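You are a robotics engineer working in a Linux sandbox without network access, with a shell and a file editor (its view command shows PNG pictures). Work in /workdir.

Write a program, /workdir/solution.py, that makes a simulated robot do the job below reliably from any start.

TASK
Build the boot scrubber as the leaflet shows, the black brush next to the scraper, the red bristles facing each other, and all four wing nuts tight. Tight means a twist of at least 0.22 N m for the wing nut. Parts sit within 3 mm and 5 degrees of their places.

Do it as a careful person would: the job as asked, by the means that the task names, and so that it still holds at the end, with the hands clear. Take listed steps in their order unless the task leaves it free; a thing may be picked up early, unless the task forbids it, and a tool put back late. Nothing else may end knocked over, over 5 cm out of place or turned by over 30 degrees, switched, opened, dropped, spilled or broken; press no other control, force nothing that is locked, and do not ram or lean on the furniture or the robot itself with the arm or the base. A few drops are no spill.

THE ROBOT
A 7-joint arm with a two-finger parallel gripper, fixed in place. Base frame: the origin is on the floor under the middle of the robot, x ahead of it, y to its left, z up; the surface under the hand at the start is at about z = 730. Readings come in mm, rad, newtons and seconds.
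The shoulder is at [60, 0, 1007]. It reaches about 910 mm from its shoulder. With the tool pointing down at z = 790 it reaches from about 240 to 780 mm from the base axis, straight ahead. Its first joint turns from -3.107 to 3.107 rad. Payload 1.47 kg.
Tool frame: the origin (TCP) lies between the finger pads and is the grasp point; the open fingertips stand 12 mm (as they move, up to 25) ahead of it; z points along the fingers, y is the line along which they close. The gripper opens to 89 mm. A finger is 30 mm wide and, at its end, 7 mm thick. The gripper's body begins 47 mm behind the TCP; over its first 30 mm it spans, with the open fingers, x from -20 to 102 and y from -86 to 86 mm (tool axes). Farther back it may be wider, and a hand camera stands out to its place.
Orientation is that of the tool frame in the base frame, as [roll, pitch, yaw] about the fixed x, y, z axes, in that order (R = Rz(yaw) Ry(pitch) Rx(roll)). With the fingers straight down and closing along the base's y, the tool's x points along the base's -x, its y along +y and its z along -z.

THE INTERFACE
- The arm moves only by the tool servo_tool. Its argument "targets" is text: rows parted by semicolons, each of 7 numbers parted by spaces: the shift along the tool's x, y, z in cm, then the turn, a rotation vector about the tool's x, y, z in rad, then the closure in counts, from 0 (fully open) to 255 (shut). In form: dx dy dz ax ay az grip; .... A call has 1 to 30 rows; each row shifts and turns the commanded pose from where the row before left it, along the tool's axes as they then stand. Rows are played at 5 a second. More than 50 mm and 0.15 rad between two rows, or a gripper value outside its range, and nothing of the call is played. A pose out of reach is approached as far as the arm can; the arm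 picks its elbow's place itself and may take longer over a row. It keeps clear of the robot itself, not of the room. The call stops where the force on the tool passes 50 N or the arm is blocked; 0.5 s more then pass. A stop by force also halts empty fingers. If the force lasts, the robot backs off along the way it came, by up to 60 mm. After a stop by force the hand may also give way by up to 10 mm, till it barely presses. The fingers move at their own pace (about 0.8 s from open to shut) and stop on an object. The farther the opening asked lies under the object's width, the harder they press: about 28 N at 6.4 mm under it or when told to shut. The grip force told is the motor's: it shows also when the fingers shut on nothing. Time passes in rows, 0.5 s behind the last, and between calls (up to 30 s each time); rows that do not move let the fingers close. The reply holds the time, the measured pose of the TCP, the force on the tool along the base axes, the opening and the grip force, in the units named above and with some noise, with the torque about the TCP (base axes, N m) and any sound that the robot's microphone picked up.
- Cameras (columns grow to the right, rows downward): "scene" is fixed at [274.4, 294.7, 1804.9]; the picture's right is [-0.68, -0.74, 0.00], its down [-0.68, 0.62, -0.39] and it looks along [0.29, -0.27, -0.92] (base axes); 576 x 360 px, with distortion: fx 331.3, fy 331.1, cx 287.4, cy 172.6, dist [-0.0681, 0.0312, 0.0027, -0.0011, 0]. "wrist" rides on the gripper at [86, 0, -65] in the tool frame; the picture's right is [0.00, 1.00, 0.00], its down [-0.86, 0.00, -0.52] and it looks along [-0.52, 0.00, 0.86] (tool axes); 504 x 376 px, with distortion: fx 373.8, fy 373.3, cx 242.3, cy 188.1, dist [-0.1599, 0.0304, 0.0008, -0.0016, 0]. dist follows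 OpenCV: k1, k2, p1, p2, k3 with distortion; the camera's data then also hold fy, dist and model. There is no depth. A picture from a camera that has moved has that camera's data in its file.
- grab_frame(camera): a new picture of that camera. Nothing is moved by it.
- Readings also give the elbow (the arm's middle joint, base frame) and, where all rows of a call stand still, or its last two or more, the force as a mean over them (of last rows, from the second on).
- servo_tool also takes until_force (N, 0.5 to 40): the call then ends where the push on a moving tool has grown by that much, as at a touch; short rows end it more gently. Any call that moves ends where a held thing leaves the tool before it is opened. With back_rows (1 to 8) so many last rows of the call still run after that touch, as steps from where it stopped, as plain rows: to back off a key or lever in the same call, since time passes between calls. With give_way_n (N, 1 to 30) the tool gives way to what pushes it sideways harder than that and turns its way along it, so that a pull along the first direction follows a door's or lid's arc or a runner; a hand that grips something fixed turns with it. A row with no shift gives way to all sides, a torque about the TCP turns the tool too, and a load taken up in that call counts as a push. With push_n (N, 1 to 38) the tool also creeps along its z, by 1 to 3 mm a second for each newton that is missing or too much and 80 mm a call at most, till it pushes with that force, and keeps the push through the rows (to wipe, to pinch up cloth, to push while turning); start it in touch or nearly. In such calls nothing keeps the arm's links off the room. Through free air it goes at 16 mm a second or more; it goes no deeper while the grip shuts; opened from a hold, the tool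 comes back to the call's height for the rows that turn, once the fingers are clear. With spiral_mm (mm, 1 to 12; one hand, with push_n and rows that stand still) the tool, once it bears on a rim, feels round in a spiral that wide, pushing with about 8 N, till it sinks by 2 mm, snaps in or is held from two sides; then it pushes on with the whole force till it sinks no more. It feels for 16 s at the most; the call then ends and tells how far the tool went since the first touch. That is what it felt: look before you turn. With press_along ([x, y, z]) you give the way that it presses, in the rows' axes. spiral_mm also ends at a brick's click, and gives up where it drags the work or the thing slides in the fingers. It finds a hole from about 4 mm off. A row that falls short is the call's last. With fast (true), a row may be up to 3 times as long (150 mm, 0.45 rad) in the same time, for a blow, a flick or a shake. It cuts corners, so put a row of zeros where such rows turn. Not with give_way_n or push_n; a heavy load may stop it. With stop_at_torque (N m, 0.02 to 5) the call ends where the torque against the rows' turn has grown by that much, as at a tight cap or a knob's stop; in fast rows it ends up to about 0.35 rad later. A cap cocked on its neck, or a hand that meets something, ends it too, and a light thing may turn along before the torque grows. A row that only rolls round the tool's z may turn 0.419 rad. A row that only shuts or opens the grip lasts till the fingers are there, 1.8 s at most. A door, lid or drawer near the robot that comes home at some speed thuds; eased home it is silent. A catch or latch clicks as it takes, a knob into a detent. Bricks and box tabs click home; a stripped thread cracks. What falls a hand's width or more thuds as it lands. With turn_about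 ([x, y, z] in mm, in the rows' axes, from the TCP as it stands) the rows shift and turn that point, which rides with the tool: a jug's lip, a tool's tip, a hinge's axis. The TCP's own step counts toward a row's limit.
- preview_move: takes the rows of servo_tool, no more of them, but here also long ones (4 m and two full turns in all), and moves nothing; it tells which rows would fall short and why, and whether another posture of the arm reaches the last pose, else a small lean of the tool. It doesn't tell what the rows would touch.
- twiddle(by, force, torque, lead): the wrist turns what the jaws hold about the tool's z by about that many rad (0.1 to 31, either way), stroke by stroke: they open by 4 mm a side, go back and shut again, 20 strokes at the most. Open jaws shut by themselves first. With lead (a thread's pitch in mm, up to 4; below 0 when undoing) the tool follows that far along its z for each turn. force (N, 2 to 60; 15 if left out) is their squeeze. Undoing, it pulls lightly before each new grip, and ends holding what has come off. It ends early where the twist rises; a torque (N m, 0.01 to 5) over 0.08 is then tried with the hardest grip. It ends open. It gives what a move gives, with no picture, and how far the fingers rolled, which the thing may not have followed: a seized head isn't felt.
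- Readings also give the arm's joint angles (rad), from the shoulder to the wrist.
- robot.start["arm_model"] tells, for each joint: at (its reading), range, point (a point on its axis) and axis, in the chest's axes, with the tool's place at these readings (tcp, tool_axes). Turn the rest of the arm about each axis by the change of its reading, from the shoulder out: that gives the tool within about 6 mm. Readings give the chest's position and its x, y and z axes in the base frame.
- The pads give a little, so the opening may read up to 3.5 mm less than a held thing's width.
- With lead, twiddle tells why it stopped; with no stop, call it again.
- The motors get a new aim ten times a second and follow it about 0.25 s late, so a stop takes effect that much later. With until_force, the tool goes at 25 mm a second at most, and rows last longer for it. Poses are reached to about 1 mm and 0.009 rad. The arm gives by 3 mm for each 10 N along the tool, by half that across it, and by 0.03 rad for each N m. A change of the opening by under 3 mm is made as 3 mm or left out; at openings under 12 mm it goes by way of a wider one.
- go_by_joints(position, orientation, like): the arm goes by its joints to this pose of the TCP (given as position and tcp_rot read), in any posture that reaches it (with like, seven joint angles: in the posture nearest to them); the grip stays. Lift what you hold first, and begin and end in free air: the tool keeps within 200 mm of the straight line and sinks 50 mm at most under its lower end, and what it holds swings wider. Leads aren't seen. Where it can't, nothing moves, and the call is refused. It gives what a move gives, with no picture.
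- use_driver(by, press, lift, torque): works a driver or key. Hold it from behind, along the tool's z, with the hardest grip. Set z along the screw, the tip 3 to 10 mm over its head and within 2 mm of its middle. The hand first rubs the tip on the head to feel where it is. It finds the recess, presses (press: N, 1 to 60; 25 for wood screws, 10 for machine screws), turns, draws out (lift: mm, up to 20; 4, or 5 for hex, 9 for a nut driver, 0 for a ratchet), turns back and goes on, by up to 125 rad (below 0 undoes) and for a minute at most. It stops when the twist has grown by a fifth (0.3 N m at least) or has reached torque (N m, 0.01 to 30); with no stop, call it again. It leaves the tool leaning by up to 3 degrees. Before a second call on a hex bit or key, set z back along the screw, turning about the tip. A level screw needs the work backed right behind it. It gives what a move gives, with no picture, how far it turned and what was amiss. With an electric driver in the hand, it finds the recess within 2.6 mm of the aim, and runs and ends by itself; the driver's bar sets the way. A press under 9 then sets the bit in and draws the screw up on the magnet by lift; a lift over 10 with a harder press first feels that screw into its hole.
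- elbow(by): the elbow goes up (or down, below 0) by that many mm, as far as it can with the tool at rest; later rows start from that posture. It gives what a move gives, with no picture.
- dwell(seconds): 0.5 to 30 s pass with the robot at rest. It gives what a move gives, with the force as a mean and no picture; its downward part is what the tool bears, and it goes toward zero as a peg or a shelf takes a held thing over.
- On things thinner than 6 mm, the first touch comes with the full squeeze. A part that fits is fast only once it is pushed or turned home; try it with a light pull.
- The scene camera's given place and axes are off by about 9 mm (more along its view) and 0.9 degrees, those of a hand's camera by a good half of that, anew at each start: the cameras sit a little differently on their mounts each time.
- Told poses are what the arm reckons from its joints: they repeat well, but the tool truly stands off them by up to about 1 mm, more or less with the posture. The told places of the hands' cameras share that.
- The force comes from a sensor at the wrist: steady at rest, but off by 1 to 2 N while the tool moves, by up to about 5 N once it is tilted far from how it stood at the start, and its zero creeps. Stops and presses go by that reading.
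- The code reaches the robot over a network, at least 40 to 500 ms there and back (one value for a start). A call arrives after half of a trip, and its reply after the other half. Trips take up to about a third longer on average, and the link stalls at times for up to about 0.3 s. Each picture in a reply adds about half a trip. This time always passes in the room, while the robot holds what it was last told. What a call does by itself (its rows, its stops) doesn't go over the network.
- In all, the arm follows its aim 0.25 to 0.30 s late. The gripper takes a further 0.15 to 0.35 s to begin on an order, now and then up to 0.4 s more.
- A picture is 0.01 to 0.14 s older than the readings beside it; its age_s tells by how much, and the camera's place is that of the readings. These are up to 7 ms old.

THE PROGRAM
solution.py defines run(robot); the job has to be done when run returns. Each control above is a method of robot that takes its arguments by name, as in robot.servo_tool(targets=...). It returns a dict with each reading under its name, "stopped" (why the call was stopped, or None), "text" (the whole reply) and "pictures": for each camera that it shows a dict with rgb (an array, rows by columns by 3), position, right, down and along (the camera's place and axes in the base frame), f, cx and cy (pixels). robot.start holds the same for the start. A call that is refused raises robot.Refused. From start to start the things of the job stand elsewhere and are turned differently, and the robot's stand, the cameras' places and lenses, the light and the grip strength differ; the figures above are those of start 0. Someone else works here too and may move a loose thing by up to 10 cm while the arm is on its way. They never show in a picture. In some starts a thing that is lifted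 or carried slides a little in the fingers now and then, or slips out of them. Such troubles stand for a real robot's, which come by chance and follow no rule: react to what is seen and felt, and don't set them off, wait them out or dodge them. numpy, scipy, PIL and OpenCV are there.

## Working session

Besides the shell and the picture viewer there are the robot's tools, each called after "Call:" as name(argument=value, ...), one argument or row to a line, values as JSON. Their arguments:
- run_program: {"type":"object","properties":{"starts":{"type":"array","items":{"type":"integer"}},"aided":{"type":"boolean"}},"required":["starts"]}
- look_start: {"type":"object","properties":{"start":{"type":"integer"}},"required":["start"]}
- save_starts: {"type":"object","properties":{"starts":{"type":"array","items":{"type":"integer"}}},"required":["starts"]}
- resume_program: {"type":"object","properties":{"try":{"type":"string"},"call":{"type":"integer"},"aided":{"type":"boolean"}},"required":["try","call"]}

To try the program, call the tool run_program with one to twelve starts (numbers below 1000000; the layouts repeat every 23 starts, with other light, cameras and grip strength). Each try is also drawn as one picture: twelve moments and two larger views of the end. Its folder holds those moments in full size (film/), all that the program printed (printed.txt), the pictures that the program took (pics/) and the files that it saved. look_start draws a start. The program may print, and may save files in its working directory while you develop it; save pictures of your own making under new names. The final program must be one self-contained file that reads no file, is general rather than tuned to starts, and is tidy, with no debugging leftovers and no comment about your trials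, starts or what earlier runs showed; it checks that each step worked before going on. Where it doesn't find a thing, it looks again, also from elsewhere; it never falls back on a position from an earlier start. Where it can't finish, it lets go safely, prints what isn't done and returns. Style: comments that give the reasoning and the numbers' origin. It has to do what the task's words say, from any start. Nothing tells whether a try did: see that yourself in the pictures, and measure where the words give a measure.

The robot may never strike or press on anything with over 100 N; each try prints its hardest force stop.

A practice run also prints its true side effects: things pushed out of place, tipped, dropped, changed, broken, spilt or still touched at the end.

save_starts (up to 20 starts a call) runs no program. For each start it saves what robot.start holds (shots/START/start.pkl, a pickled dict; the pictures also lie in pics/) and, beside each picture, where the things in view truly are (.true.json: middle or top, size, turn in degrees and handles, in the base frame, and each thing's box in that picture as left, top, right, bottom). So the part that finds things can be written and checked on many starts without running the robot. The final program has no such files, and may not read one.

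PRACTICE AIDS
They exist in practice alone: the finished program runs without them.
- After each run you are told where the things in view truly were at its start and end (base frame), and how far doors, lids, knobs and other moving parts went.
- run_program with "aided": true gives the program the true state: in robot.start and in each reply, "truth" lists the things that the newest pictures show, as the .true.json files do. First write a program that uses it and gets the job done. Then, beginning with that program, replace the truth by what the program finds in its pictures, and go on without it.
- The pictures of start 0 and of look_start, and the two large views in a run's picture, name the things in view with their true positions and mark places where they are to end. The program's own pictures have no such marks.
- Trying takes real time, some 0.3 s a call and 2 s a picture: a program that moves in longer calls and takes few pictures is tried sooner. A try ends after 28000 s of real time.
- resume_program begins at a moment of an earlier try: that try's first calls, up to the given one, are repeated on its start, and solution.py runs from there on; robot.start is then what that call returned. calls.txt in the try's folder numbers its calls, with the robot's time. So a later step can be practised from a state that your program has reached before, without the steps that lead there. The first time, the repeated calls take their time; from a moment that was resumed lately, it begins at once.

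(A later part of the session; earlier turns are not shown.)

```bash
cd /workdir/dev; cat p3_parts.py
```

```text
# ----------------------------------------------------------------------------------------
# The kit. Sizes were measured in close pictures of the hand camera.
# ----------------------------------------------------------------------------------------
# An outline to look for: the union of `solids`, save where `masks` lie before or behind it.
# Bristles are ragged by `roughness` mm.
Feature = namedtuple("Feature", "material solids masks roughness", defaults=([], 0.0))

# The base's frame has its origin in the middle of the plate's top, x away from the scraper.
BOARD_TOP, TABLE_TOP, STUD_TOP, RIM_TOP, POST_TOP = -7.0, -18.0, 87.0, 10.0, 30.0
BOARD_X, BOARD_Y = (-180.0, 140.0), (-390.0, 390.0)
POCKETS_X, SLOT_X = (-50.0, 12.0, 74.0), -98.0
STUDS_X, STUDS_Y = (80.0, -56.0), (92.0, -92.0)
STUDS = [(x, y) for x in STUDS_X for y in STUDS_Y]
BRUSH_SEAT, STRIP_SEAT, NUT_SEAT = 36.0, 70.0, 73.0    # tube 36, side brush 34, strip 3
THREAD_START = 80.0    # a nut slides down its stud this far before the thread takes it
SUPPORT_TOP = BOARD_TOP + 9

PLATE = Solid([p for x in (-102.8, 102.8) for y in (-105.8, 105.8) for z in (-5, 0) for p in ring(12.5, z, x, y, 16)], 4)
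PLATE_OUTLINE = Feature("green", [PLATE])
BASE_POSTS = ([cylinder(4, (0, STUD_TOP), x, y, 6, 6) for x, y in STUDS]
              + [box((-105, -91), (58 * s, 76 * s), (0, POST_TOP), 6) for s in (-1, 1)])
BASE_FLATS = [box((-115, 115), (-118, 118), (-30, 0), 8)] + [box((x - 25, x + 25), (-65, 65), (0, RIM_TOP), 8) for x in POCKETS_X]
# The board's frame is that of the base in its place on it. It has bars for the strips, blocks for the
# scraper and pegs for the tubes, and the leaflet leans back behind its left half.
BOARD_POSTS = ([box((x - 4, x + 4), (151 * s, 193 * s), (BOARD_TOP, SUPPORT_TOP), 6) for x in (-20, 69) for s in (-1, 1)]
               + [box((-111, -90), (y - 7, y + 7), (BOARD_TOP, BOARD_TOP + 13), 6) for y in (-345, -255)]
               + [cylinder(3, (BOARD_TOP, BOARD_TOP + 10), -140, y, 6, 6) for y in (186, 242, 298, 354)])
LEAFLET = Solid([(x, y, z) for y in (90, 490) for x, z in ((140, TABLE_TOP), (400, TABLE_TOP), (400, 280), (330, 280))], 20)
BOARD_FLATS = [box(BOARD_X, BOARD_Y, (-30, BOARD_TOP), 8), LEAFLET]


def rounded_block(length, width, height, radius):
    ways = unit(np.array([w for w in itertools.product((-1, 0, 1), repeat=3) if any(w)], float))
    core = itertools.product((radius - length / 2, length / 2 - radius), (radius - width / 2, width / 2 - radius),
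                             (radius, height - radius))
    return Solid([corner + radius * way for corner in core for way in ways])


def tapered(lower, upper):
    return Solid([(sx * x, sy * y, z) for x, y, z in (lower, upper) for sx in (-1, 1) for sy in (-1, 1)])


def holes(material, radius, z):
    return Feature(material, [cylinder(radius, (z - 0.02, z), x, spacing=9) for x in (-68, 68)])


class Kind:
    """A sort of part. Its frame has the origin in the middle of its foot, x along it and z up as built in."""

    def __init__(self, name, count, solids, features, patch, rests, twins, in_hand=None):
        self.name, self.count, self.solids, self.features = name, count, solids, features
        # In the hand, bristles are too near to give a clean outline. The first feature is the one that always shows.
        self.features_in_hand = in_hand or features
        self.patch = patch    # length, width and height of the patch of colour that gives it away from above
        self.rests = rests    # how it may lie, seen from the foot of that patch
        self.twins = twins    # the turns that leave it looking the same
        self.corners = np.vstack([s.corners for s in solids])
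        self.middle = (self.corners.min(0) + self.corners.max(0)) / 2
        self.radius = np.linalg.norm(self.corners - self.middle, axis=1).max()
        self.small = self.radius < 30
        if self.small:
            grid = np.stack(np.meshgrid(*[np.arange(-21, 37, 1.2)] * 3), -1).reshape(-1, 3)
            self.filling = grid[np.min([s.gap(grid) for s in solids], 0) < 0] - self.middle


AS_IS, HALF_TURN = np.eye(4), turn(Z, 180)


def upside_down(axis, height):
    return shift(z=height) @ turn(axis, 180)


def sole_brush(black):
    block, tufts = rounded_block(120, 40, 15.5, 2), box((-53.5, 53.5), (-13.5, 13.5), (15.5, 29))
    strays = tapered((56, 17, 15.5), (61, 23, 39))
    solids, twins = [box((-60, 60), (-20, 20), (0, 38), 4)], [AS_IS, HALF_TURN]
    if black:
        features = [Feature("black", [block], [strays]), Feature("black", [block, tapered((54, 14, 15.5), (55, 15, 31))], [], 1.5)]
        return Kind("black sole brush", 1, solids, features, (120, 42, 18), [AS_IS], twins, features[:1])
    return Kind("brown sole brush", 2, solids, [Feature("brown", [tufts], [], 1.5)], (109, 30, 24), [AS_IS], twins,
                [Feature("wood", [block], [strays])])


def scraper():
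    top = [(-70, 50), (-50, 50), (-40, 44), (40, 44), (50, 50), (70, 50)]
    edge = [plate([a, b, (b[0], b[1] - 0.05), (a[0], a[1] - 0.05)], 4) for a, b in zip(top, top[1:])]
    edge.sort(key=lambda s: abs(s.middle[0]))
    return Kind("scraper", 1, [box((-70, 70), (-2, 2), (0, 47), 4)], [Feature("steel", edge)],
                (140, 5, 47), [AS_IS], [AS_IS, HALF_TURN])


def spacer_tube():
    body = cylinder(10, (0, 36))
    return Kind("spacer tube", 4, [body], [Feature("black", [body])], (22, 16, 14),
                [AS_IS] + [turn(Z, yaw) @ turn(X, 90) for yaw in range(0, 180, 12)], [AS_IS, upside_down(Y, 36)])


def side_brush():
    block, tufts = box((-92, 92), (-15, 15), (0, 34)), box((-82, 82), (15, 39.5), (4, 30))
    features = [Feature("red", [tufts], [block], 1.5), holes("shade", 4.75, 34)]
    return Kind("side brush", 2, [box((-92, 92), (-15, 15), (0, 34), 4), box((-82, 82), (15, 42), (3, 31), 4)], features,
                (162, 25, 24), [shift(y=-27), HALF_TURN @ shift(y=-27)], [AS_IS], [features[1], Feature("wood", [block])])


def clamp_strip():
    body = box((-90, 90), (-14, 14), (0, 3))
    return Kind("clamp strip", 2, [body], [Feature("steel", [body]), holes("not steel", 4.55, 1.5)],
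                (180, 28, 10), [shift(z=SUPPORT_TOP - BOARD_TOP), AS_IS], [AS_IS, HALF_TURN])


def wing_nut():
    wing = [(7, 1), (12.5, 4.3), (18.7, 11.7), (19.3, 17.5), (16, 20.7), (11.5, 19), (7, 10)]
    solids = [cylinder(8, (0, 9.6))] + [plate([(s * x, z) for x, z in wing], 2.8, 1.5) for s in (-1, 1)]
    # It comes to rest in many ways, so all are tried, about 22 degrees apart.
    rests = [turn(Z, yaw) @ turn(X, lean) @ turn(Z, roll) for lean in np.arange(0, 181, 22.5)
             for yaw in np.linspace(0, 360, max(1, round(16 * np.sin(np.radians(lean)))), endpoint=False)
             for roll in np.arange(0, 180, 22.5)]
    return Kind("wing nut", 4, solids, [Feature("brass", solids)], (16, 10, 9), rests, [AS_IS, HALF_TURN])


BROWN, BLACK = sole_brush(black=False), sole_brush(black=True)
SCRAPER, TUBE, SIDE, STRIP, NUT = scraper(), spacer_tube(), side_brush(), clamp_strip(), wing_nut()
KINDS = [SIDE, BROWN, BLACK, STRIP, SCRAPER, TUBE, NUT]
WING_TIPS = [(-19.3, 0, 15), (19.3, 0, 15)]
# From how high each kind of part is guided into its seat.
ENTRY = {BROWN: RIM_TOP, BLACK: RIM_TOP, SCRAPER: POST_TOP, TUBE: STUD_TOP, SIDE: STUD_TOP, STRIP: STUD_TOP, NUT: STUD_TOP}


class Part:
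    def __init__(self, kind, T):
        self.kind, self.T, self.tries = kind, T, 0
        self.built_in = self.tight = False

    @property
    def middle(self):
        return carry(self.T, self.kind.middle)

    @property
    def bodies(self):
        return [(solid, self.T) for solid in self.kind.solids]


# ----------------------------------------------------------------------------------------
# The gripper's shape, in the tool frame
# ----------------------------------------------------------------------------------------
def fingertip(opening):
    """How far the fingertips stand ahead of the TCP: they swing on links 55 mm long."""
    return 23.6 - 55 + np.sqrt(55 ** 2 - (opening / 2 - 8.9) ** 2)


PADS = [box((-13.85, 13.85), (0, 2 * s), (-42, -0.6), 1.5) for s in (-1, 1)]
BLADES = [box((-15, 15), (2 * s, 8.05 * s), (-46, 0), 1.5) for s in (-1, 1)]
KNUCKLES = [box((-14, 14), (8 * s, 14 * s), (-46, -15), 3) for s in (-1, 1)]
LINKS = [Solid([(x, s * y, z) for x in (-20, 20) for y, z in ((0, -36), (24, -36), (0, -75), (42, -75))], 5) for s in (-1, 1)]
# The outer links' elbows stand out farthest; they were felt out against a built-in side brush.
ELBOWS = [Solid([(x, s * y, z) for x in (-13, 13) for y, z in ((20, -50), (31, -54), (50, -65), (55, -72), (55, -90), (20, -90))], 4)
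          for s in (-1, 1)]
GRIPPER_BODY = [box((-20, 20), (-55, 55), (-77, -47), 10), box((20, 103), (-48, 48), (-110, -47), 10),
                box((-42, 42), (-55, 55), (-170, -77), 10)]


def finger_frames(tool, opening):
    return [tool @ shift(0, s * opening / 2, fingertip(opening)) for s in (-1, 1)]


def finger_bodies(tool, opening):
    frames = finger_frames(tool, opening)
    return [(pair[side], frames[side]) for pair in (PADS, BLADES, KNUCKLES, LINKS) for side in (0, 1)]


def skin(solid, spacing):
    """Points all over a solid's surface."""
    spans = zip(solid.corners.min(0), solid.corners.max(0))
    grid = np.array(list(itertools.product(*[np.linspace(a, b, int((b - a) / spacing) + 2) for a, b in spans])))
    return np.vstack([solid.corners, solid.points, grid[abs(solid.gap(grid) + spacing / 2) < spacing / 2 + 0.01]])


# The front 33 mm of each finger are what the camera's place is measured by.
FINGER_FRONTS = [Feature("dark", [box((-13.85, 13.85), (0, 2 * s), (-33, -0.6)), box((-15, 15), (2 * s, 8.05 * s), (-33, 0))],
                         [box((-15, 15), (0, 8 * s), (-46, -33)), KNUCKLES[side], LINKS[side]]) for side, s in enumerate((-1, 1))]
```

```bash
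cd /workdir/dev; cat p4_scene.py
```

```text
# ----------------------------------------------------------------------------------------
# Finding things
# ----------------------------------------------------------------------------------------
CELL = 2.0    # mm a cell, in the maps that are searched from above
FLAT, LOOSE = np.array([10, 10, 0.3, 0.2, 0.2, 10]), np.array([10, 10, 6, 12, 12, 15])
GRIPPED = np.array([0.6, 0.15, 0.25, 0.15, 0.3, 0.15])    # in the tool's axes: the pads leave little free
ROUGH_PLATE_HEIGHT = 748.0    # the table is at about 730, the board is 11 thick and the plate stands 7 high
# A true fit's contrast is mostly 0.7 to 1, a false one's under 0.6; what was found once is believed more readily.
CONVINCING, STILL_THERE = 0.68, 0.5
COMPASS = np.array([X, -X, Y, -Y])


def colour_balance(view):
    """Channel gains that give the board, the largest warm surface in view, its usual colour."""
    colours = view.raw[::4, ::4].reshape(-1, 3) + 1
    colours = colours[colours.mean(1) > 0.6 * np.median(colours)]
    warmth = colours[:, 0] / colours[:, 1]
    warm = colours[warmth > np.mean(np.percentile(warmth, (10, 80)))]
    return np.array([150, 122, 89]) / np.median(warm, 0)


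def uncovered(view, bodies, margin=5):
    """A mask of the pixels that none of the bodies covers."""
    mask = np.ones(view.raw.shape[:2], np.uint8)
    for solid, T in bodies:
        points = carry(T, np.vstack([solid.corners, solid.points[::4]]))
        points = points[(points - view.eye) @ view.camera[:3, 2] > 15]
        if len(points):
            cv2.fillConvexPoly(mask, cv2.convexHull(view.project(points).clip(-3000, 3000).astype(np.int32)), 0)
    return cv2.erode(mask, np.ones((2 * margin + 1,) * 2)).astype(np.float32)


def evidence(view, material, mask, points):
    """The material's score at points in space, and whether they can be seen at all."""
    pixels = view.project(points)
    ahead = (points - view.eye) @ view.camera[:3, 2] > 20
    return view.sample(view.score[material], pixels), view.sample(mask, pixels) * view.within(pixels) * ahead


def patches(view, material, mask, size, frame, bounds, cell=CELL, least=0.3):
    """Strength and pose (best first) of the rectangles of a material that show in the plane z = 0 of `frame`."""
    xs, ys = (np.arange(low, high, cell) for low, high in bounds)
    if min(len(xs), len(ys)) < 10:
        return []
    grid = np.stack(np.meshgrid(xs, ys, [0.0]), -1)[:, :, 0]
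    score, seen = (np.float32(a) for a in evidence(view, material, mask, carry(frame, grid)))
    if (score * seen).sum() * cell ** 2 < 0.3 * size[0] * size[1]:
        return []
    if material == "brass":
        score = cv2.morphologyEx(score, cv2.MORPH_CLOSE, np.ones((5, 5)))    # fills a nut's bore
    half = int((np.hypot(*size) / 2 + 8) / cell) + 1
    u, v = np.meshgrid(*[np.arange(-half, half + 1) * cell] * 2)
    best, best_yaw = np.full(score.shape, -1.0), np.zeros(score.shape)
    for yaw in np.arange(0, 180, 30 if size[0] < 50 else 5 if size[1] > 10 else 3):
        c, s = np.cos(np.radians(yaw)), np.sin(np.radians(yaw))
        out = np.maximum(abs(u * c + v * s) - size[0] / 2, abs(v * c - u * s) - size[1] / 2)
        inside, around = np.float32(out <= 0), np.float32((out > 4) & (out < 8 + cell))
        response = (cv2.filter2D((score + np.minimum(score, 1) - 1) * seen, -1, inside / inside.sum(), borderType=cv2.BORDER_CONSTANT)
                    - cv2.filter2D(score * seen, -1, around / around.sum(), borderType=cv2.BORDER_CONSTANT))
        best_yaw[response > best] = yaw
        best = np.maximum(best, response)
    found = []
    while best.max() > least and len(found) < 8:
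        peak = np.unravel_index(best.argmax(), best.shape)
        place = pose(grid[peak]) @ turn(Z, best_yaw[peak])
        found.append((best[peak], frame @ place))
        local = abs(carry(inverse(place), grid))
        best[(local[..., 0] < 0.8 * size[0]) & (local[..., 1] < max(size[1], 14))] = -1
    return found


class Scene:
    """What is known of the base and the parts."""

    def __init__(self, base):
        self.base, self.board, self.parts, self.last_seen = base, base, [], {}

    def ground(self, points):
        """The height of the plate, board or table under each point."""
        on_plate = (abs(carry(inverse(self.base), points)[..., :2]) < (115, 118)).all(-1)
        x, y, _ = carry(inverse(self.board), points).T
        on_board = (BOARD_X[0] < x) & (x < BOARD_X[1]) & (BOARD_Y[0] < y) & (y < BOARD_Y[1])
        return self.board[2, 3] + np.where(on_plate, 0, np.where(on_board, BOARD_TOP, TABLE_TOP))

    def loose(self, kind):
        return [part for part in self.parts if part.kind is kind and not part.built_in]

    def slack_nuts(self):
        return [part for part in self.parts if part.kind is NUT and part.built_in and not part.tight]

    def missing(self, kind):
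        return kind.count - sum(part.kind is kind for part in self.parts)

    def standing(self, but=None):
        return ([(solid, self.base) for solid in BASE_POSTS] + [(solid, self.board) for solid in BOARD_POSTS]
                + [body for part in self.parts if part is not but for body in part.bodies])

    def blockers(self, kind, T, views, but=None):
        """For each view, what may hide a part of this kind near pose T."""
        return [in_the_way(view, carry(T, kind.middle), kind.radius + 15,
                           self.standing(but) + finger_bodies(view.tool, view.opening)) for view in views]

    def mask(self, view, but=None):
        others = [body for part in self.parts if part is not but for body in part.bodies]
        return uncovered(view, others + finger_bodies(view.tool, view.opening))

    def silhouette_guesses(self, kind, spot, views, but):
        """The poses of a small part whose shadows best cover its colour near `spot`, in all views."""
        cell, side, slack = 1.5, 30, 9
        steps = (np.arange(side + 2 * slack) - slack - side // 2 + 0.5) * cell
        turned = np.array([rest[:3, :3] for rest in kind.rests])
        total, sights = 0, []
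        for view in views:
            sight = unit(spot - view.eye)
            across = unit(np.cross(sight, X))
            axes = np.array([across, np.cross(sight, across)])
            plane = spot + steps[:, None, None] * axes[0] + steps[None, :, None] * axes[1]
            score, seen = evidence(view, kind.features[0].material, self.mask(view, but), plane)
            low, high = np.percentile(score * seen, (30, 97))
            votes = np.clip(2 * (score - low) / max(high - low, 0.7) - 1, -1, 1) * seen
            windows = np.lib.stride_tricks.sliding_window_view(np.float32(votes), (side, side))
            index = ((axes @ turned) @ kind.filling.T / cell + side // 2).astype(int).clip(0, side - 1)
            shadows = np.zeros((len(turned), side * side), np.float32)
            np.put_along_axis(shadows, index[:, 0] * side + index[:, 1], 1, 1)
            gain = shadows @ windows.reshape(-1, side * side).T
            total = total + gain.max(1)
            if seen.mean() > 0.4:
                sights.append((axes, (np.array(np.divmod(gain.argmax(1), 2 * slack + 1)).T - slack) * cell))
        guesses = []
        for k in {0, *np.argsort(-total)[:8 if kind is NUT else 3]}:    # upright is always worth a try
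            # It lies on each line of sight, and (with a fifth of the weight) touches the ground.
            height = self.ground(spot) - ((kind.corners - kind.middle) @ turned[k][2]).min() - spot[2]
            offset = np.linalg.lstsq(np.vstack([axes for axes, _ in sights] + [0.2 * Z]),
                                     np.concatenate([found[k] for _, found in sights] + [[0.2 * height]]), rcond=None)[0]
            guesses.append(pose(spot + offset, turned[k]) @ pose(-kind.middle))
        return guesses

    def settled(self, kind, T, lever):
        """The pose in which a long part lies lowest across a step, with its weight acting `lever` off its middle."""
        (x0, y0, _), (x1, y1, _) = kind.solids[0].corners[[0, -1]]
        underside = np.array([(x, y, 0) for x in np.linspace(x0, x1, 25) for y in np.linspace(y0, y1, 40)])
        for _ in range(4):
            points, middle = carry(T, underside), carry(T, kind.solids[0].middle)
            rise, dx, dy = linprog([1, *lever[:2]], -np.c_[np.ones(len(points)), (points - middle)[:, :2]],
                                   points[:, 2] - self.ground(points), bounds=[(None, None), (-0.3, 0.3), (-0.3, 0.3)]).x
            T = pose(middle + rise * Z, rotation_of((dy, -dx, 0))) @ pose(-middle) @ T
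        return T

    def resting_poses(self, kind, T):
        """The ways in which a part seen near pose T can truly rest: level, or leaning on the board's edge."""
        axis = T[:3, 2]
        if kind is NUT and axis[2] < 0.96:
            return []
        level = unit(axis * (1, 1, 0)) if kind is TUBE and abs(axis[2]) < 0.7 else Z * np.sign(axis[2])
        T = pose(carry(T, kind.middle), rotation_of(swing(axis, level)) @ T[:3, :3]) @ pose(-kind.middle)
        corners, middle = carry(T, kind.corners), carry(T, kind.middle)
        floors = set(self.ground(middle + 6 * COMPASS)) | ({self.board[2, 3] + SUPPORT_TOP} if kind is STRIP else set())
        poses = [shift(z=floor - corners[:, 2].min()) @ T for floor in floors]
        if kind in (BROWN, BLACK, SIDE, STRIP) and np.ptp(self.ground(corners)) > 0:
            for leaning in [self.settled(kind, poses[0], 5 * way) for way in COMPASS]:
                if all(np.abs(leaning - other)[2, :3].max() > 0.03 for other in poses):
                    poses.append(leaning)
        return poses

    def clearance(self, kind, T):
        """How far a pose floats over the ground; below 0 if it is sunk into it."""
        corners = carry(T, kind.corners)
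        return (corners[:, 2] - np.min([self.ground(corners + 2 * way) for way in COMPASS], 0)).min()

    def grounded(self, kind, T, eye):
        """One view hardly tells distance: the pose slid along the line of sight till it touches the ground."""
        sight = unit(carry(T, kind.middle) - eye)
        for _ in range(3):
            T = pose(-sight * self.clearance(kind, T) / sight[2]) @ T
        return T

    def best_fit(self, kind, guesses, views, but=None):
        """The pose that explains the views best, and its contrast. A true resting pose counts as the likelier."""
        blockers = self.blockers(kind, guesses[0], views, but)

        def rated(T, spread, reaches):
            T = fit(kind.features, T, views, blockers, spread, pose(carry(T, kind.features[0].solids[0].middle)), reaches)
            value, length = contrast(kind.features, T, views, blockers)
            return value * min(1, length / (3.5 * kind.radius)), T

        def best(ratings):
            return sorted(ratings, key=lambda rating: -rating[0])

        if kind.small:
            rough = best(rated(T, LOOSE if kind is NUT else FLAT, (4, 2)) for T in guesses)
            free = best(rated(T, LOOSE, (2, 1, 0.6)) for _, T in rough[:3 if kind is NUT else 1])[0]
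            landed = self.grounded(kind, free[1], views[0].eye)
            resting = best(rated(T, FLAT, (3, 1.5, 0.6)) for T in self.resting_poses(kind, landed) or [landed])[0]
            enough = free[0] - 0.04 if self.clearance(kind, free[1]) > -1.5 else 0
        else:
            resting = best(rated(T, FLAT, (10, 5, 2)) for T in guesses)[0]
            for _ in range(3):    # where it leans, its place and its lean depend on each other
                poses = self.resting_poses(kind, resting[1])
                resting = best(rated(T, FLAT, (6, 3, 1.5, 0.6)) for T in poses)[0]
                if len(poses) == 1:
                    break
            free = rated(resting[1], LOOSE, (10, 6, 4, 2, 1))
            enough = min(free[0] - 0.12, 0.6)
        value, T = resting if resting[0] >= enough else free
        return T, value

    def follow_base(self, views):
        """The base stands loose on the board. If it has been shifted, what is built in has gone with it."""
        built = [part for part in self.parts if part.built_in]

        def rated(T):
            load = [(solid, T @ inverse(self.base) @ part.T) for part in built for solid in part.kind.solids]
            blockers = [load + finger_bodies(view.tool, view.opening) for view in views]
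            T = fit([PLATE_OUTLINE], T, views, blockers, FLAT * (2, 2, 0.1, 0.1, 0.1, 1), T, (20, 10, 5, 2, 1, 0.6))
            return contrast([PLATE_OUTLINE], T, views, blockers)[0], T

        others = [placed(T, (*T[:2, 3], self.base[2, 3])) for T in plates_in(views[0])[:2]]
        value, T = max(map(rated, [self.base] + others), key=lambda rating: rating[0])
        self.base_rating = value, step_between(self.base, T)  #DEV
        if value > STILL_THERE and np.linalg.norm(carry(T, PLATE.corners) - carry(self.base, PLATE.corners), axis=1).max() > 1:
            for part in built:
                part.T = T @ inverse(self.base) @ part.T
            self.base = T

    def follow_nut(self, nut, views):
        """Measure how high on its stud a nut is, and how it is turned. False if it is not there."""
        blockers = self.blockers(NUT, nut.T, views, nut)
        guesses = [pose((*nut.T[:2, 3], self.base[2, 3] + z)) @ turn(Z, yaw)
                   for z in np.linspace(NUT_SEAT, THREAD_START, 4) for yaw in range(0, 180, 15)]
        guesses.sort(key=lambda T: -contrast(NUT.features, T, views, blockers)[0])
        fits = [fit(NUT.features, T, views, blockers, np.array([0.3, 0.3, 3, 0.2, 0.2, 15]), T, (3, 1.5, 0.6)) for T in guesses[:4]]
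        value, T = max(((contrast(NUT.features, T, views, blockers)[0], T) for T in fits), key=lambda rating: rating[0])
        nut.T, nut.value = placed(turn(Z, heading(T)), (*nut.T[:2, 3], max(T[2, 3], self.base[2, 3] + NUT_SEAT))), value
        return value > STILL_THERE

    def confirm(self, part, views):
        """Measure a known part anew; False if it is no longer there."""
        kind = part.kind
        guesses = self.silhouette_guesses(kind, part.middle, views, part) if kind.small else []
        T, value = self.best_fit(kind, guesses + [part.T], views, part)
        if value > STILL_THERE:
            part.T = T
        part.value = value  #DEV
        return value > STILL_THERE

    def showing(self, point, views, but=None):
        """The (at most three) nearest of the views that show a point."""
        clear = [view for view in views if view.within(view.project(point), 12) and not hidden(
            view, point[None], in_the_way(view, point, 0, self.standing(but) + finger_bodies(view.tool, view.opening)), 0.95)]
        return sorted(clear, key=lambda view: np.linalg.norm(view.eye - point))[:3]

    def forget_what_has_gone(self, views):
        for part in [part for part in self.parts if not part.built_in]:
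            kind, seen_in = part.kind, self.showing(part.middle, views, part)
            value, length = contrast(kind.features, part.T, seen_in, self.blockers(kind, part.T, seen_in, part))
            if length > 3 * kind.radius and value < STILL_THERE and not self.confirm(part, seen_in):
                self.forget(part)

    def forget(self, part):
        self.parts.remove(part)
        self.last_seen[part.kind] = part.middle

    def seeds(self, kind, view):
        """Where the view has patches of the kind's colour, with their strengths."""
        length, width, height = kind.patch
        frame = self.board @ shift(z=BOARD_TOP + height - (5 if kind.small else 0))
        seen = carry(inverse(frame), view.at_height(view.size * np.array([(0, 0), (1, 0), (0, 1), (1, 1)]), frame[2, 3]))
        bounds = np.clip([seen.min(0)[:2], seen.max(0)[:2]], (-380, -620), (260, 620)).T
        found = patches(view, kind.features[0].material, self.mask(view), (length, width), frame, bounds)
        for _, seed in found:
            seed[:3, 3] = view.at_height(view.project(seed[:3, 3]), self.ground(seed[:3, 3]) + height)[0]
        return [(strength, seed, view) for strength, seed in found]

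    def search(self, views, least=CONVINCING):
        """Add the parts that the views show and that are not known yet."""
        for kind in filter(self.missing, KINDS):
            for _, seed, view in sorted((s for view in views for s in self.seeds(kind, view)), key=lambda s: -s[0])[:24]:
                spot = seed[:3, 3]
                if not self.missing(kind) or self.occupied(spot):
                    continue
                seen_in = self.showing(spot, views) or [view]
                guesses = (self.silhouette_guesses(kind, spot, seen_in, None) if kind.small else
                           [seed @ shift(z=-kind.patch[2]) @ rest for rest in kind.rests])
                T, value = self.best_fit(kind, guesses, seen_in)
                if value > least and not self.occupied(carry(T, kind.middle)):
                    self.parts.append(Part(kind, T))
                    self.parts[-1].value = value  #DEV

    def occupied(self, point):
        return any(solid.gap(carry(inverse(T), [point]))[0] < 5
                   for solid, T in [b for part in self.parts for b in part.bodies] + [(LEAFLET, self.board)])


def plates_in(view):
    """Where the green plate may be, best first. The kit is laid out with the scraper's end towards the robot."""
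    frame = shift(z=ROUGH_PLATE_HEIGHT)
    seen = view.at_height(view.size * np.array([(0, 0), (1, 0), (0, 1), (1, 1)]), ROUGH_PLATE_HEIGHT)[:, :2]
    found = patches(view, "green", uncovered(view, finger_bodies(view.tool, view.opening)), (234, 234), frame,
                    np.array([seen.min(0), seen.max(0)]).T, cell=4.0, least=0.4)
    return [placed(turn(Z, (heading(T) + 45) % 90 - 45), T[:3, 3]) for _, T in found]


def calibrate(views, base):
    """The camera's place on the gripper and the base's pose, from the outlines of the fingers and the plate."""
    spread = np.r_[5, 5, 5, np.radians([1, 1, 1]), 15, 15, 8, np.radians([0.1, 0.1, 5])]
    step = np.zeros(12)

    def base_for(x):
        for view in views:
            view.mount = nudged(STATED_MOUNT, x[:6])
        return nudged(base, x[6:])

    for reach in (12, 8, 4, 2, 1, 0.6, 0.6):
        T = base_for(step)
        plates = [Edges(view, PLATE_OUTLINE, T, finger_bodies(view.tool, view.opening), 1.5 * reach) for view in views]
        fingers = [(Edges(view, FINGER_FRONTS[side], frame, finger_bodies(view.tool, view.opening)[1 - side::2], reach), frame)
                   for view in views for side, frame in enumerate(finger_frames(view.tool, view.opening))]

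        def misfit(x):
            moved = base_for(x)
            return np.concatenate([0.6 * e.misfit(moved) for e in plates] + [e.misfit(frame) for e, frame in fingers])

        step = robust_steps(misfit, step, spread)
    base = base_for(step)
    return views[0].mount, base


def pose_in_hand(kind, held, view):
    """A held part's pose in the tool frame, measured anew; None if it is not as expected, and no slide explains that."""
    fingers, pads = [finger_bodies(view.tool, view.opening)], shift(z=fingertip(view.opening) - 5)

    def rated(guess, spread, reaches):
        T = fit(kind.features_in_hand, view.tool @ guess, [view], fingers, spread, view.tool @ pads, reaches)
        return (*contrast(kind.features_in_hand[:1], T, [view], fingers), inverse(view.tool) @ T)

    value, length, T = rated(held, GRIPPED, (3, 2, 1, 0.6))
    view.rating = value, length  #DEV
    if length < 12:    # too little of it shows to tell anything
        return held
    if value > STILL_THERE:
        return T
    # Its weight draws it down the pads, and may pivot it on them.
    down = view.tool[:3, :3].T @ -Z * (1, 0, 1)
    slid = [pose(way * down) @ pads @ turn(Y, pitch) @ inverse(pads) @ held for way in (0, 3, 6, 10) for pitch in (0, -8, 8, -20, 20)]
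    ratings = [rated(guess, GRIPPED * (1.5, 1, 6, 1, 15, 1), (5, 3, 1.5, 0.6)) for guess in slid]
    value, _, T = max(ratings, key=lambda rating: rating[0] * min(1, rating[1] / (0.7 * length)))
    view.rating += value,  #DEV
    return T if value > CONVINCING else None
```

```bash
cd /workdir/dev; cat p5_arm.py
```

```text
# ----------------------------------------------------------------------------------------
# The arm
# ----------------------------------------------------------------------------------------
STRETCH = 639.0    # shoulder to wrist; the elbow is straight, and locks, at about 645
MOST_FOLDED = 2.75    # rad at the elbow; from about 3 on, the wrist comes too near the arm's own foot
FULLY_OPEN = 89.0
STILL = np.zeros(6)


class Trouble(Exception):
    """A step did not work, and has to be begun anew."""


class GiveUp(Exception):
    """The job cannot be finished."""


def pointing(yaw, tilt=0.0):
    """Fingers down with the camera towards `yaw`, then tilted so that the camera rises."""
    return turn(Z, yaw) @ turn(Y, -tilt) @ turn(X, 180)


def rolling(angle):
    """Steps that roll the hand about its axis; a row may roll by 0.419 rad."""
    count = int(abs(angle) / 0.41) + 1
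    return [np.r_[0, 0, 0, 0, 0, angle / count]] * count


class Kinematics:
    def __init__(self, start):
        model, chest = start["arm_model"], pose(start["chest position"], np.array(start["chest axes"]).T)
        self.home, self.limits = np.array(model["at"]), np.array(model["range"])
        self.points, self.axes = carry(chest, model["point"]), unit(np.array(model["axis"]) @ chest[:3, :3].T)
        self.tool = chest @ pose(model["tcp"], rotation_of(vector_of(np.array(model["tool_axes"]).T)))
        self.shoulder = self.points[1]
        wrist = carry(inverse(self.tool), self.points[5])
        self.hand_length, self.wrist_offset = -wrist[2], np.hypot(*wrist[:2])

    def forward(self, joints):
        """The tool's pose, and a point on each joint's axis with its direction."""
        T, points, axes = np.eye(4), [], []
        for point, axis, angle in zip(self.points, self.axes, joints - self.home):
            points.append(T[:3, :3] @ point + T[:3, 3])
            axes.append(T[:3, :3] @ axis)
            R = rotation_of(axis * angle)
            T = T @ pose(point - R @ point, R)
        return T @ self.tool, np.array(points), np.array(axes)

    def stretch(self, T):
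        """An estimate of the distance from shoulder to wrist, which lies beside the tool's axis."""
        flange = carry(inverse(T), self.shoulder) + self.hand_length * Z
        return np.hypot(np.hypot(*flange[:2]) - self.wrist_offset, flange[2])

    def solve(self, T, near=None, spare=0.0):
        """Joint angles for a pose with the elbow up, or None if it is not in reach with so many mm to spare."""
        if self.stretch(T) > STRETCH - spare + 5:
            return None
        wrist = carry(T, -self.hand_length * Z) - self.shoulder
        azimuth = np.arctan2(wrist[1], wrist[0])
        roll = azimuth - np.arctan2(T[0, 1], -T[1, 1])
        joints = np.array([azimuth, 0.4, 0, 1.5, 0, 1, roll] if near is None else near, float)
        for _ in range(40):
            reached, points, axes = self.forward(joints)
            error = np.r_[(T[:3, 3] - reached[:3, 3]) / 300, vector_of(T[:3, :3] @ reached[:3, :3].T)]
            J = np.vstack([np.cross(axes, reached[:3, 3] - points).T / 300, axes.T, 0.03 * np.eye(7)[2]])
            step = np.linalg.solve(J.T @ J + 1e-4 * np.eye(7), J.T @ np.r_[error, -0.03 * joints[2]])
            if np.linalg.norm(step) < 2e-3:
                break
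            joints += step * min(1, 0.4 / abs(step).max())
        if near is None:
            joints[6] = (joints[6] + np.pi) % (2 * np.pi) - np.pi
        inside = (joints > self.limits[:, 0] + 0.08).all() and (joints < self.limits[:, 1] - 0.08).all()
        comfortable = np.linalg.norm(points[5] - self.shoulder) < STRETCH - spare and 0.5 < joints[3] < MOST_FOLDED - spare / 60
        return joints if inside and comfortable and np.linalg.norm(error) < 2e-3 else None


class Arm:
    """The robot's controls, in terms of the tool poses that go with the hand camera's pictures."""

    def __init__(self, robot):
        self.robot, self.kinematics = robot, Kinematics(robot.start)
        self.mount, self.balance = STATED_MOUNT, np.ones(3)
        # The readings stand off those poses by a millimetre or two, which every picture measures.
        self.offsets, self.closure = [np.zeros(3)], 0
        self.take(robot.start)
        self.aim = self.reading

    def take(self, reply):
        self.reading = pose(reply["position"], Rotation.from_euler("xyz", reply["tcp_rot"]).as_matrix())
        self.joints, self.opening = np.array(reply["joint angles"]), reply["grip_width"]
        self.force, self.torque = np.array(reply["wrist_force"]), np.array(reply["wrist_torque"])
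        self.squeeze, self.stopped = reply["gripper_force"], reply["stopped"]
        self.clock = reply["clock"]  #DEV

    @property
    def offset(self):
        return pose(np.mean(self.offsets[-6:], 0))

    @property
    def tool(self):
        return self.offset @ self.reading

    @property
    def target(self):
        """The commanded pose; unlike the reading it is free of the joints' play."""
        return self.offset @ self.aim

    def picture(self):
        view = View(self.robot.grab_frame(camera="wrist")["pictures"]["wrist"], self.opening, self.mount, self.balance)
        self.offsets.append(view.tool[:3, 3] - self.reading[:3, 3])
        keep(view)  #DEV
        return view

    def rows(self, steps, **options):
        """Play steps: shifts and turns (mm and rad, in the tool's axes), or openings. True if they ran to their end."""
        for first in range(0, len(steps), 30):
            path, rows = [self.aim], []
            for step in steps[first:first + 30]:
                if np.isscalar(step):
                    self.set_opening(step)
                    step = STILL
                path += [nudged(path[-1], step * share) for share in (0.25, 0.5, 0.75, 1)]
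                rows.append(" ".join(f"{value:.5f}" for value in (*step[:3] / 10, *step[3:])) + f" {self.closure}")
            self.take(self.robot.servo_tool(targets="; ".join(rows), **options))
            if self.stopped:    # the commanded pose is then as far along the rows as the tool got
                self.aim = min(path, key=lambda T: np.linalg.norm(step_between(T, self.reading) * (1, 1, 1, 50, 50, 50)))
            else:
                self.aim = path[-1]
            if "push_n" in options or np.linalg.norm(self.aim[:3, 3] - self.reading[:3, 3]) > 12:
                self.aim = self.reading
            if self.stopped:
                return False
        return True

    def steps_to(self, goal, pace, eased=True):
        """A straight way from the commanded pose, at most `pace` mm and 0.14 rad a row."""
        start = self.target
        way, twist = goal[:3, 3] - start[:3, 3], step_between(start, goal)[3:]
        count = int(max(np.linalg.norm(way) / pace, np.linalg.norm(twist) / 0.14) * (1.6 if eased else 1)) + 1
        shares = np.linspace(0, 1, count + 1)
        if eased:
            shares = (1 - np.cos(np.pi * shares)) / 2
        path = [pose(start[:3, 3] + way * s, start[:3, :3] @ rotation_of(twist * s)) for s in shares]
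        return [step_between(a, b) for a, b in zip(path, path[1:])]

    def move(self, goal, pace=45, **options):
        """Go straight to a pose where nothing should be in the way."""
        if not self.rows(self.steps_to(goal, pace, eased=not options), **options):
            raise Trouble(f"a move was stopped ({self.stopped})")

    def feel(self, goal, force, pace=1.0):
        """Go straight towards a pose; True if a touch ended the move."""
        return not self.rows(self.steps_to(goal, pace, eased=False), until_force=force)

    def swing_to(self, goal, joints):
        """Go to a pose by the joints; False if the robot finds no way there."""
        asked = inverse(self.offset) @ goal
        try:
            self.take(self.robot.go_by_joints(position=asked[:3, 3].tolist(), like=joints.tolist(),
                                              orientation=Rotation.from_matrix(asked[:3, :3]).as_euler("xyz").tolist()))
        except self.robot.Refused:
            log('   swing refused', goal[:3, 3], attitude(goal), self.joints.round(2).tolist(), joints.round(2).tolist())  #DEV
            return False
        self.aim = self.reading if self.stopped else asked
        if self.stopped:
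            raise Trouble(f"a move was stopped ({self.stopped})")
        return True

    def set_opening(self, millimetres):
        """The fingers take up this opening during the next move."""
        self.closure = int(np.clip(round((FULLY_OPEN - millimetres) / 0.349), 0, 255))

    def grip(self, millimetres):
        self.rows([millimetres])
```

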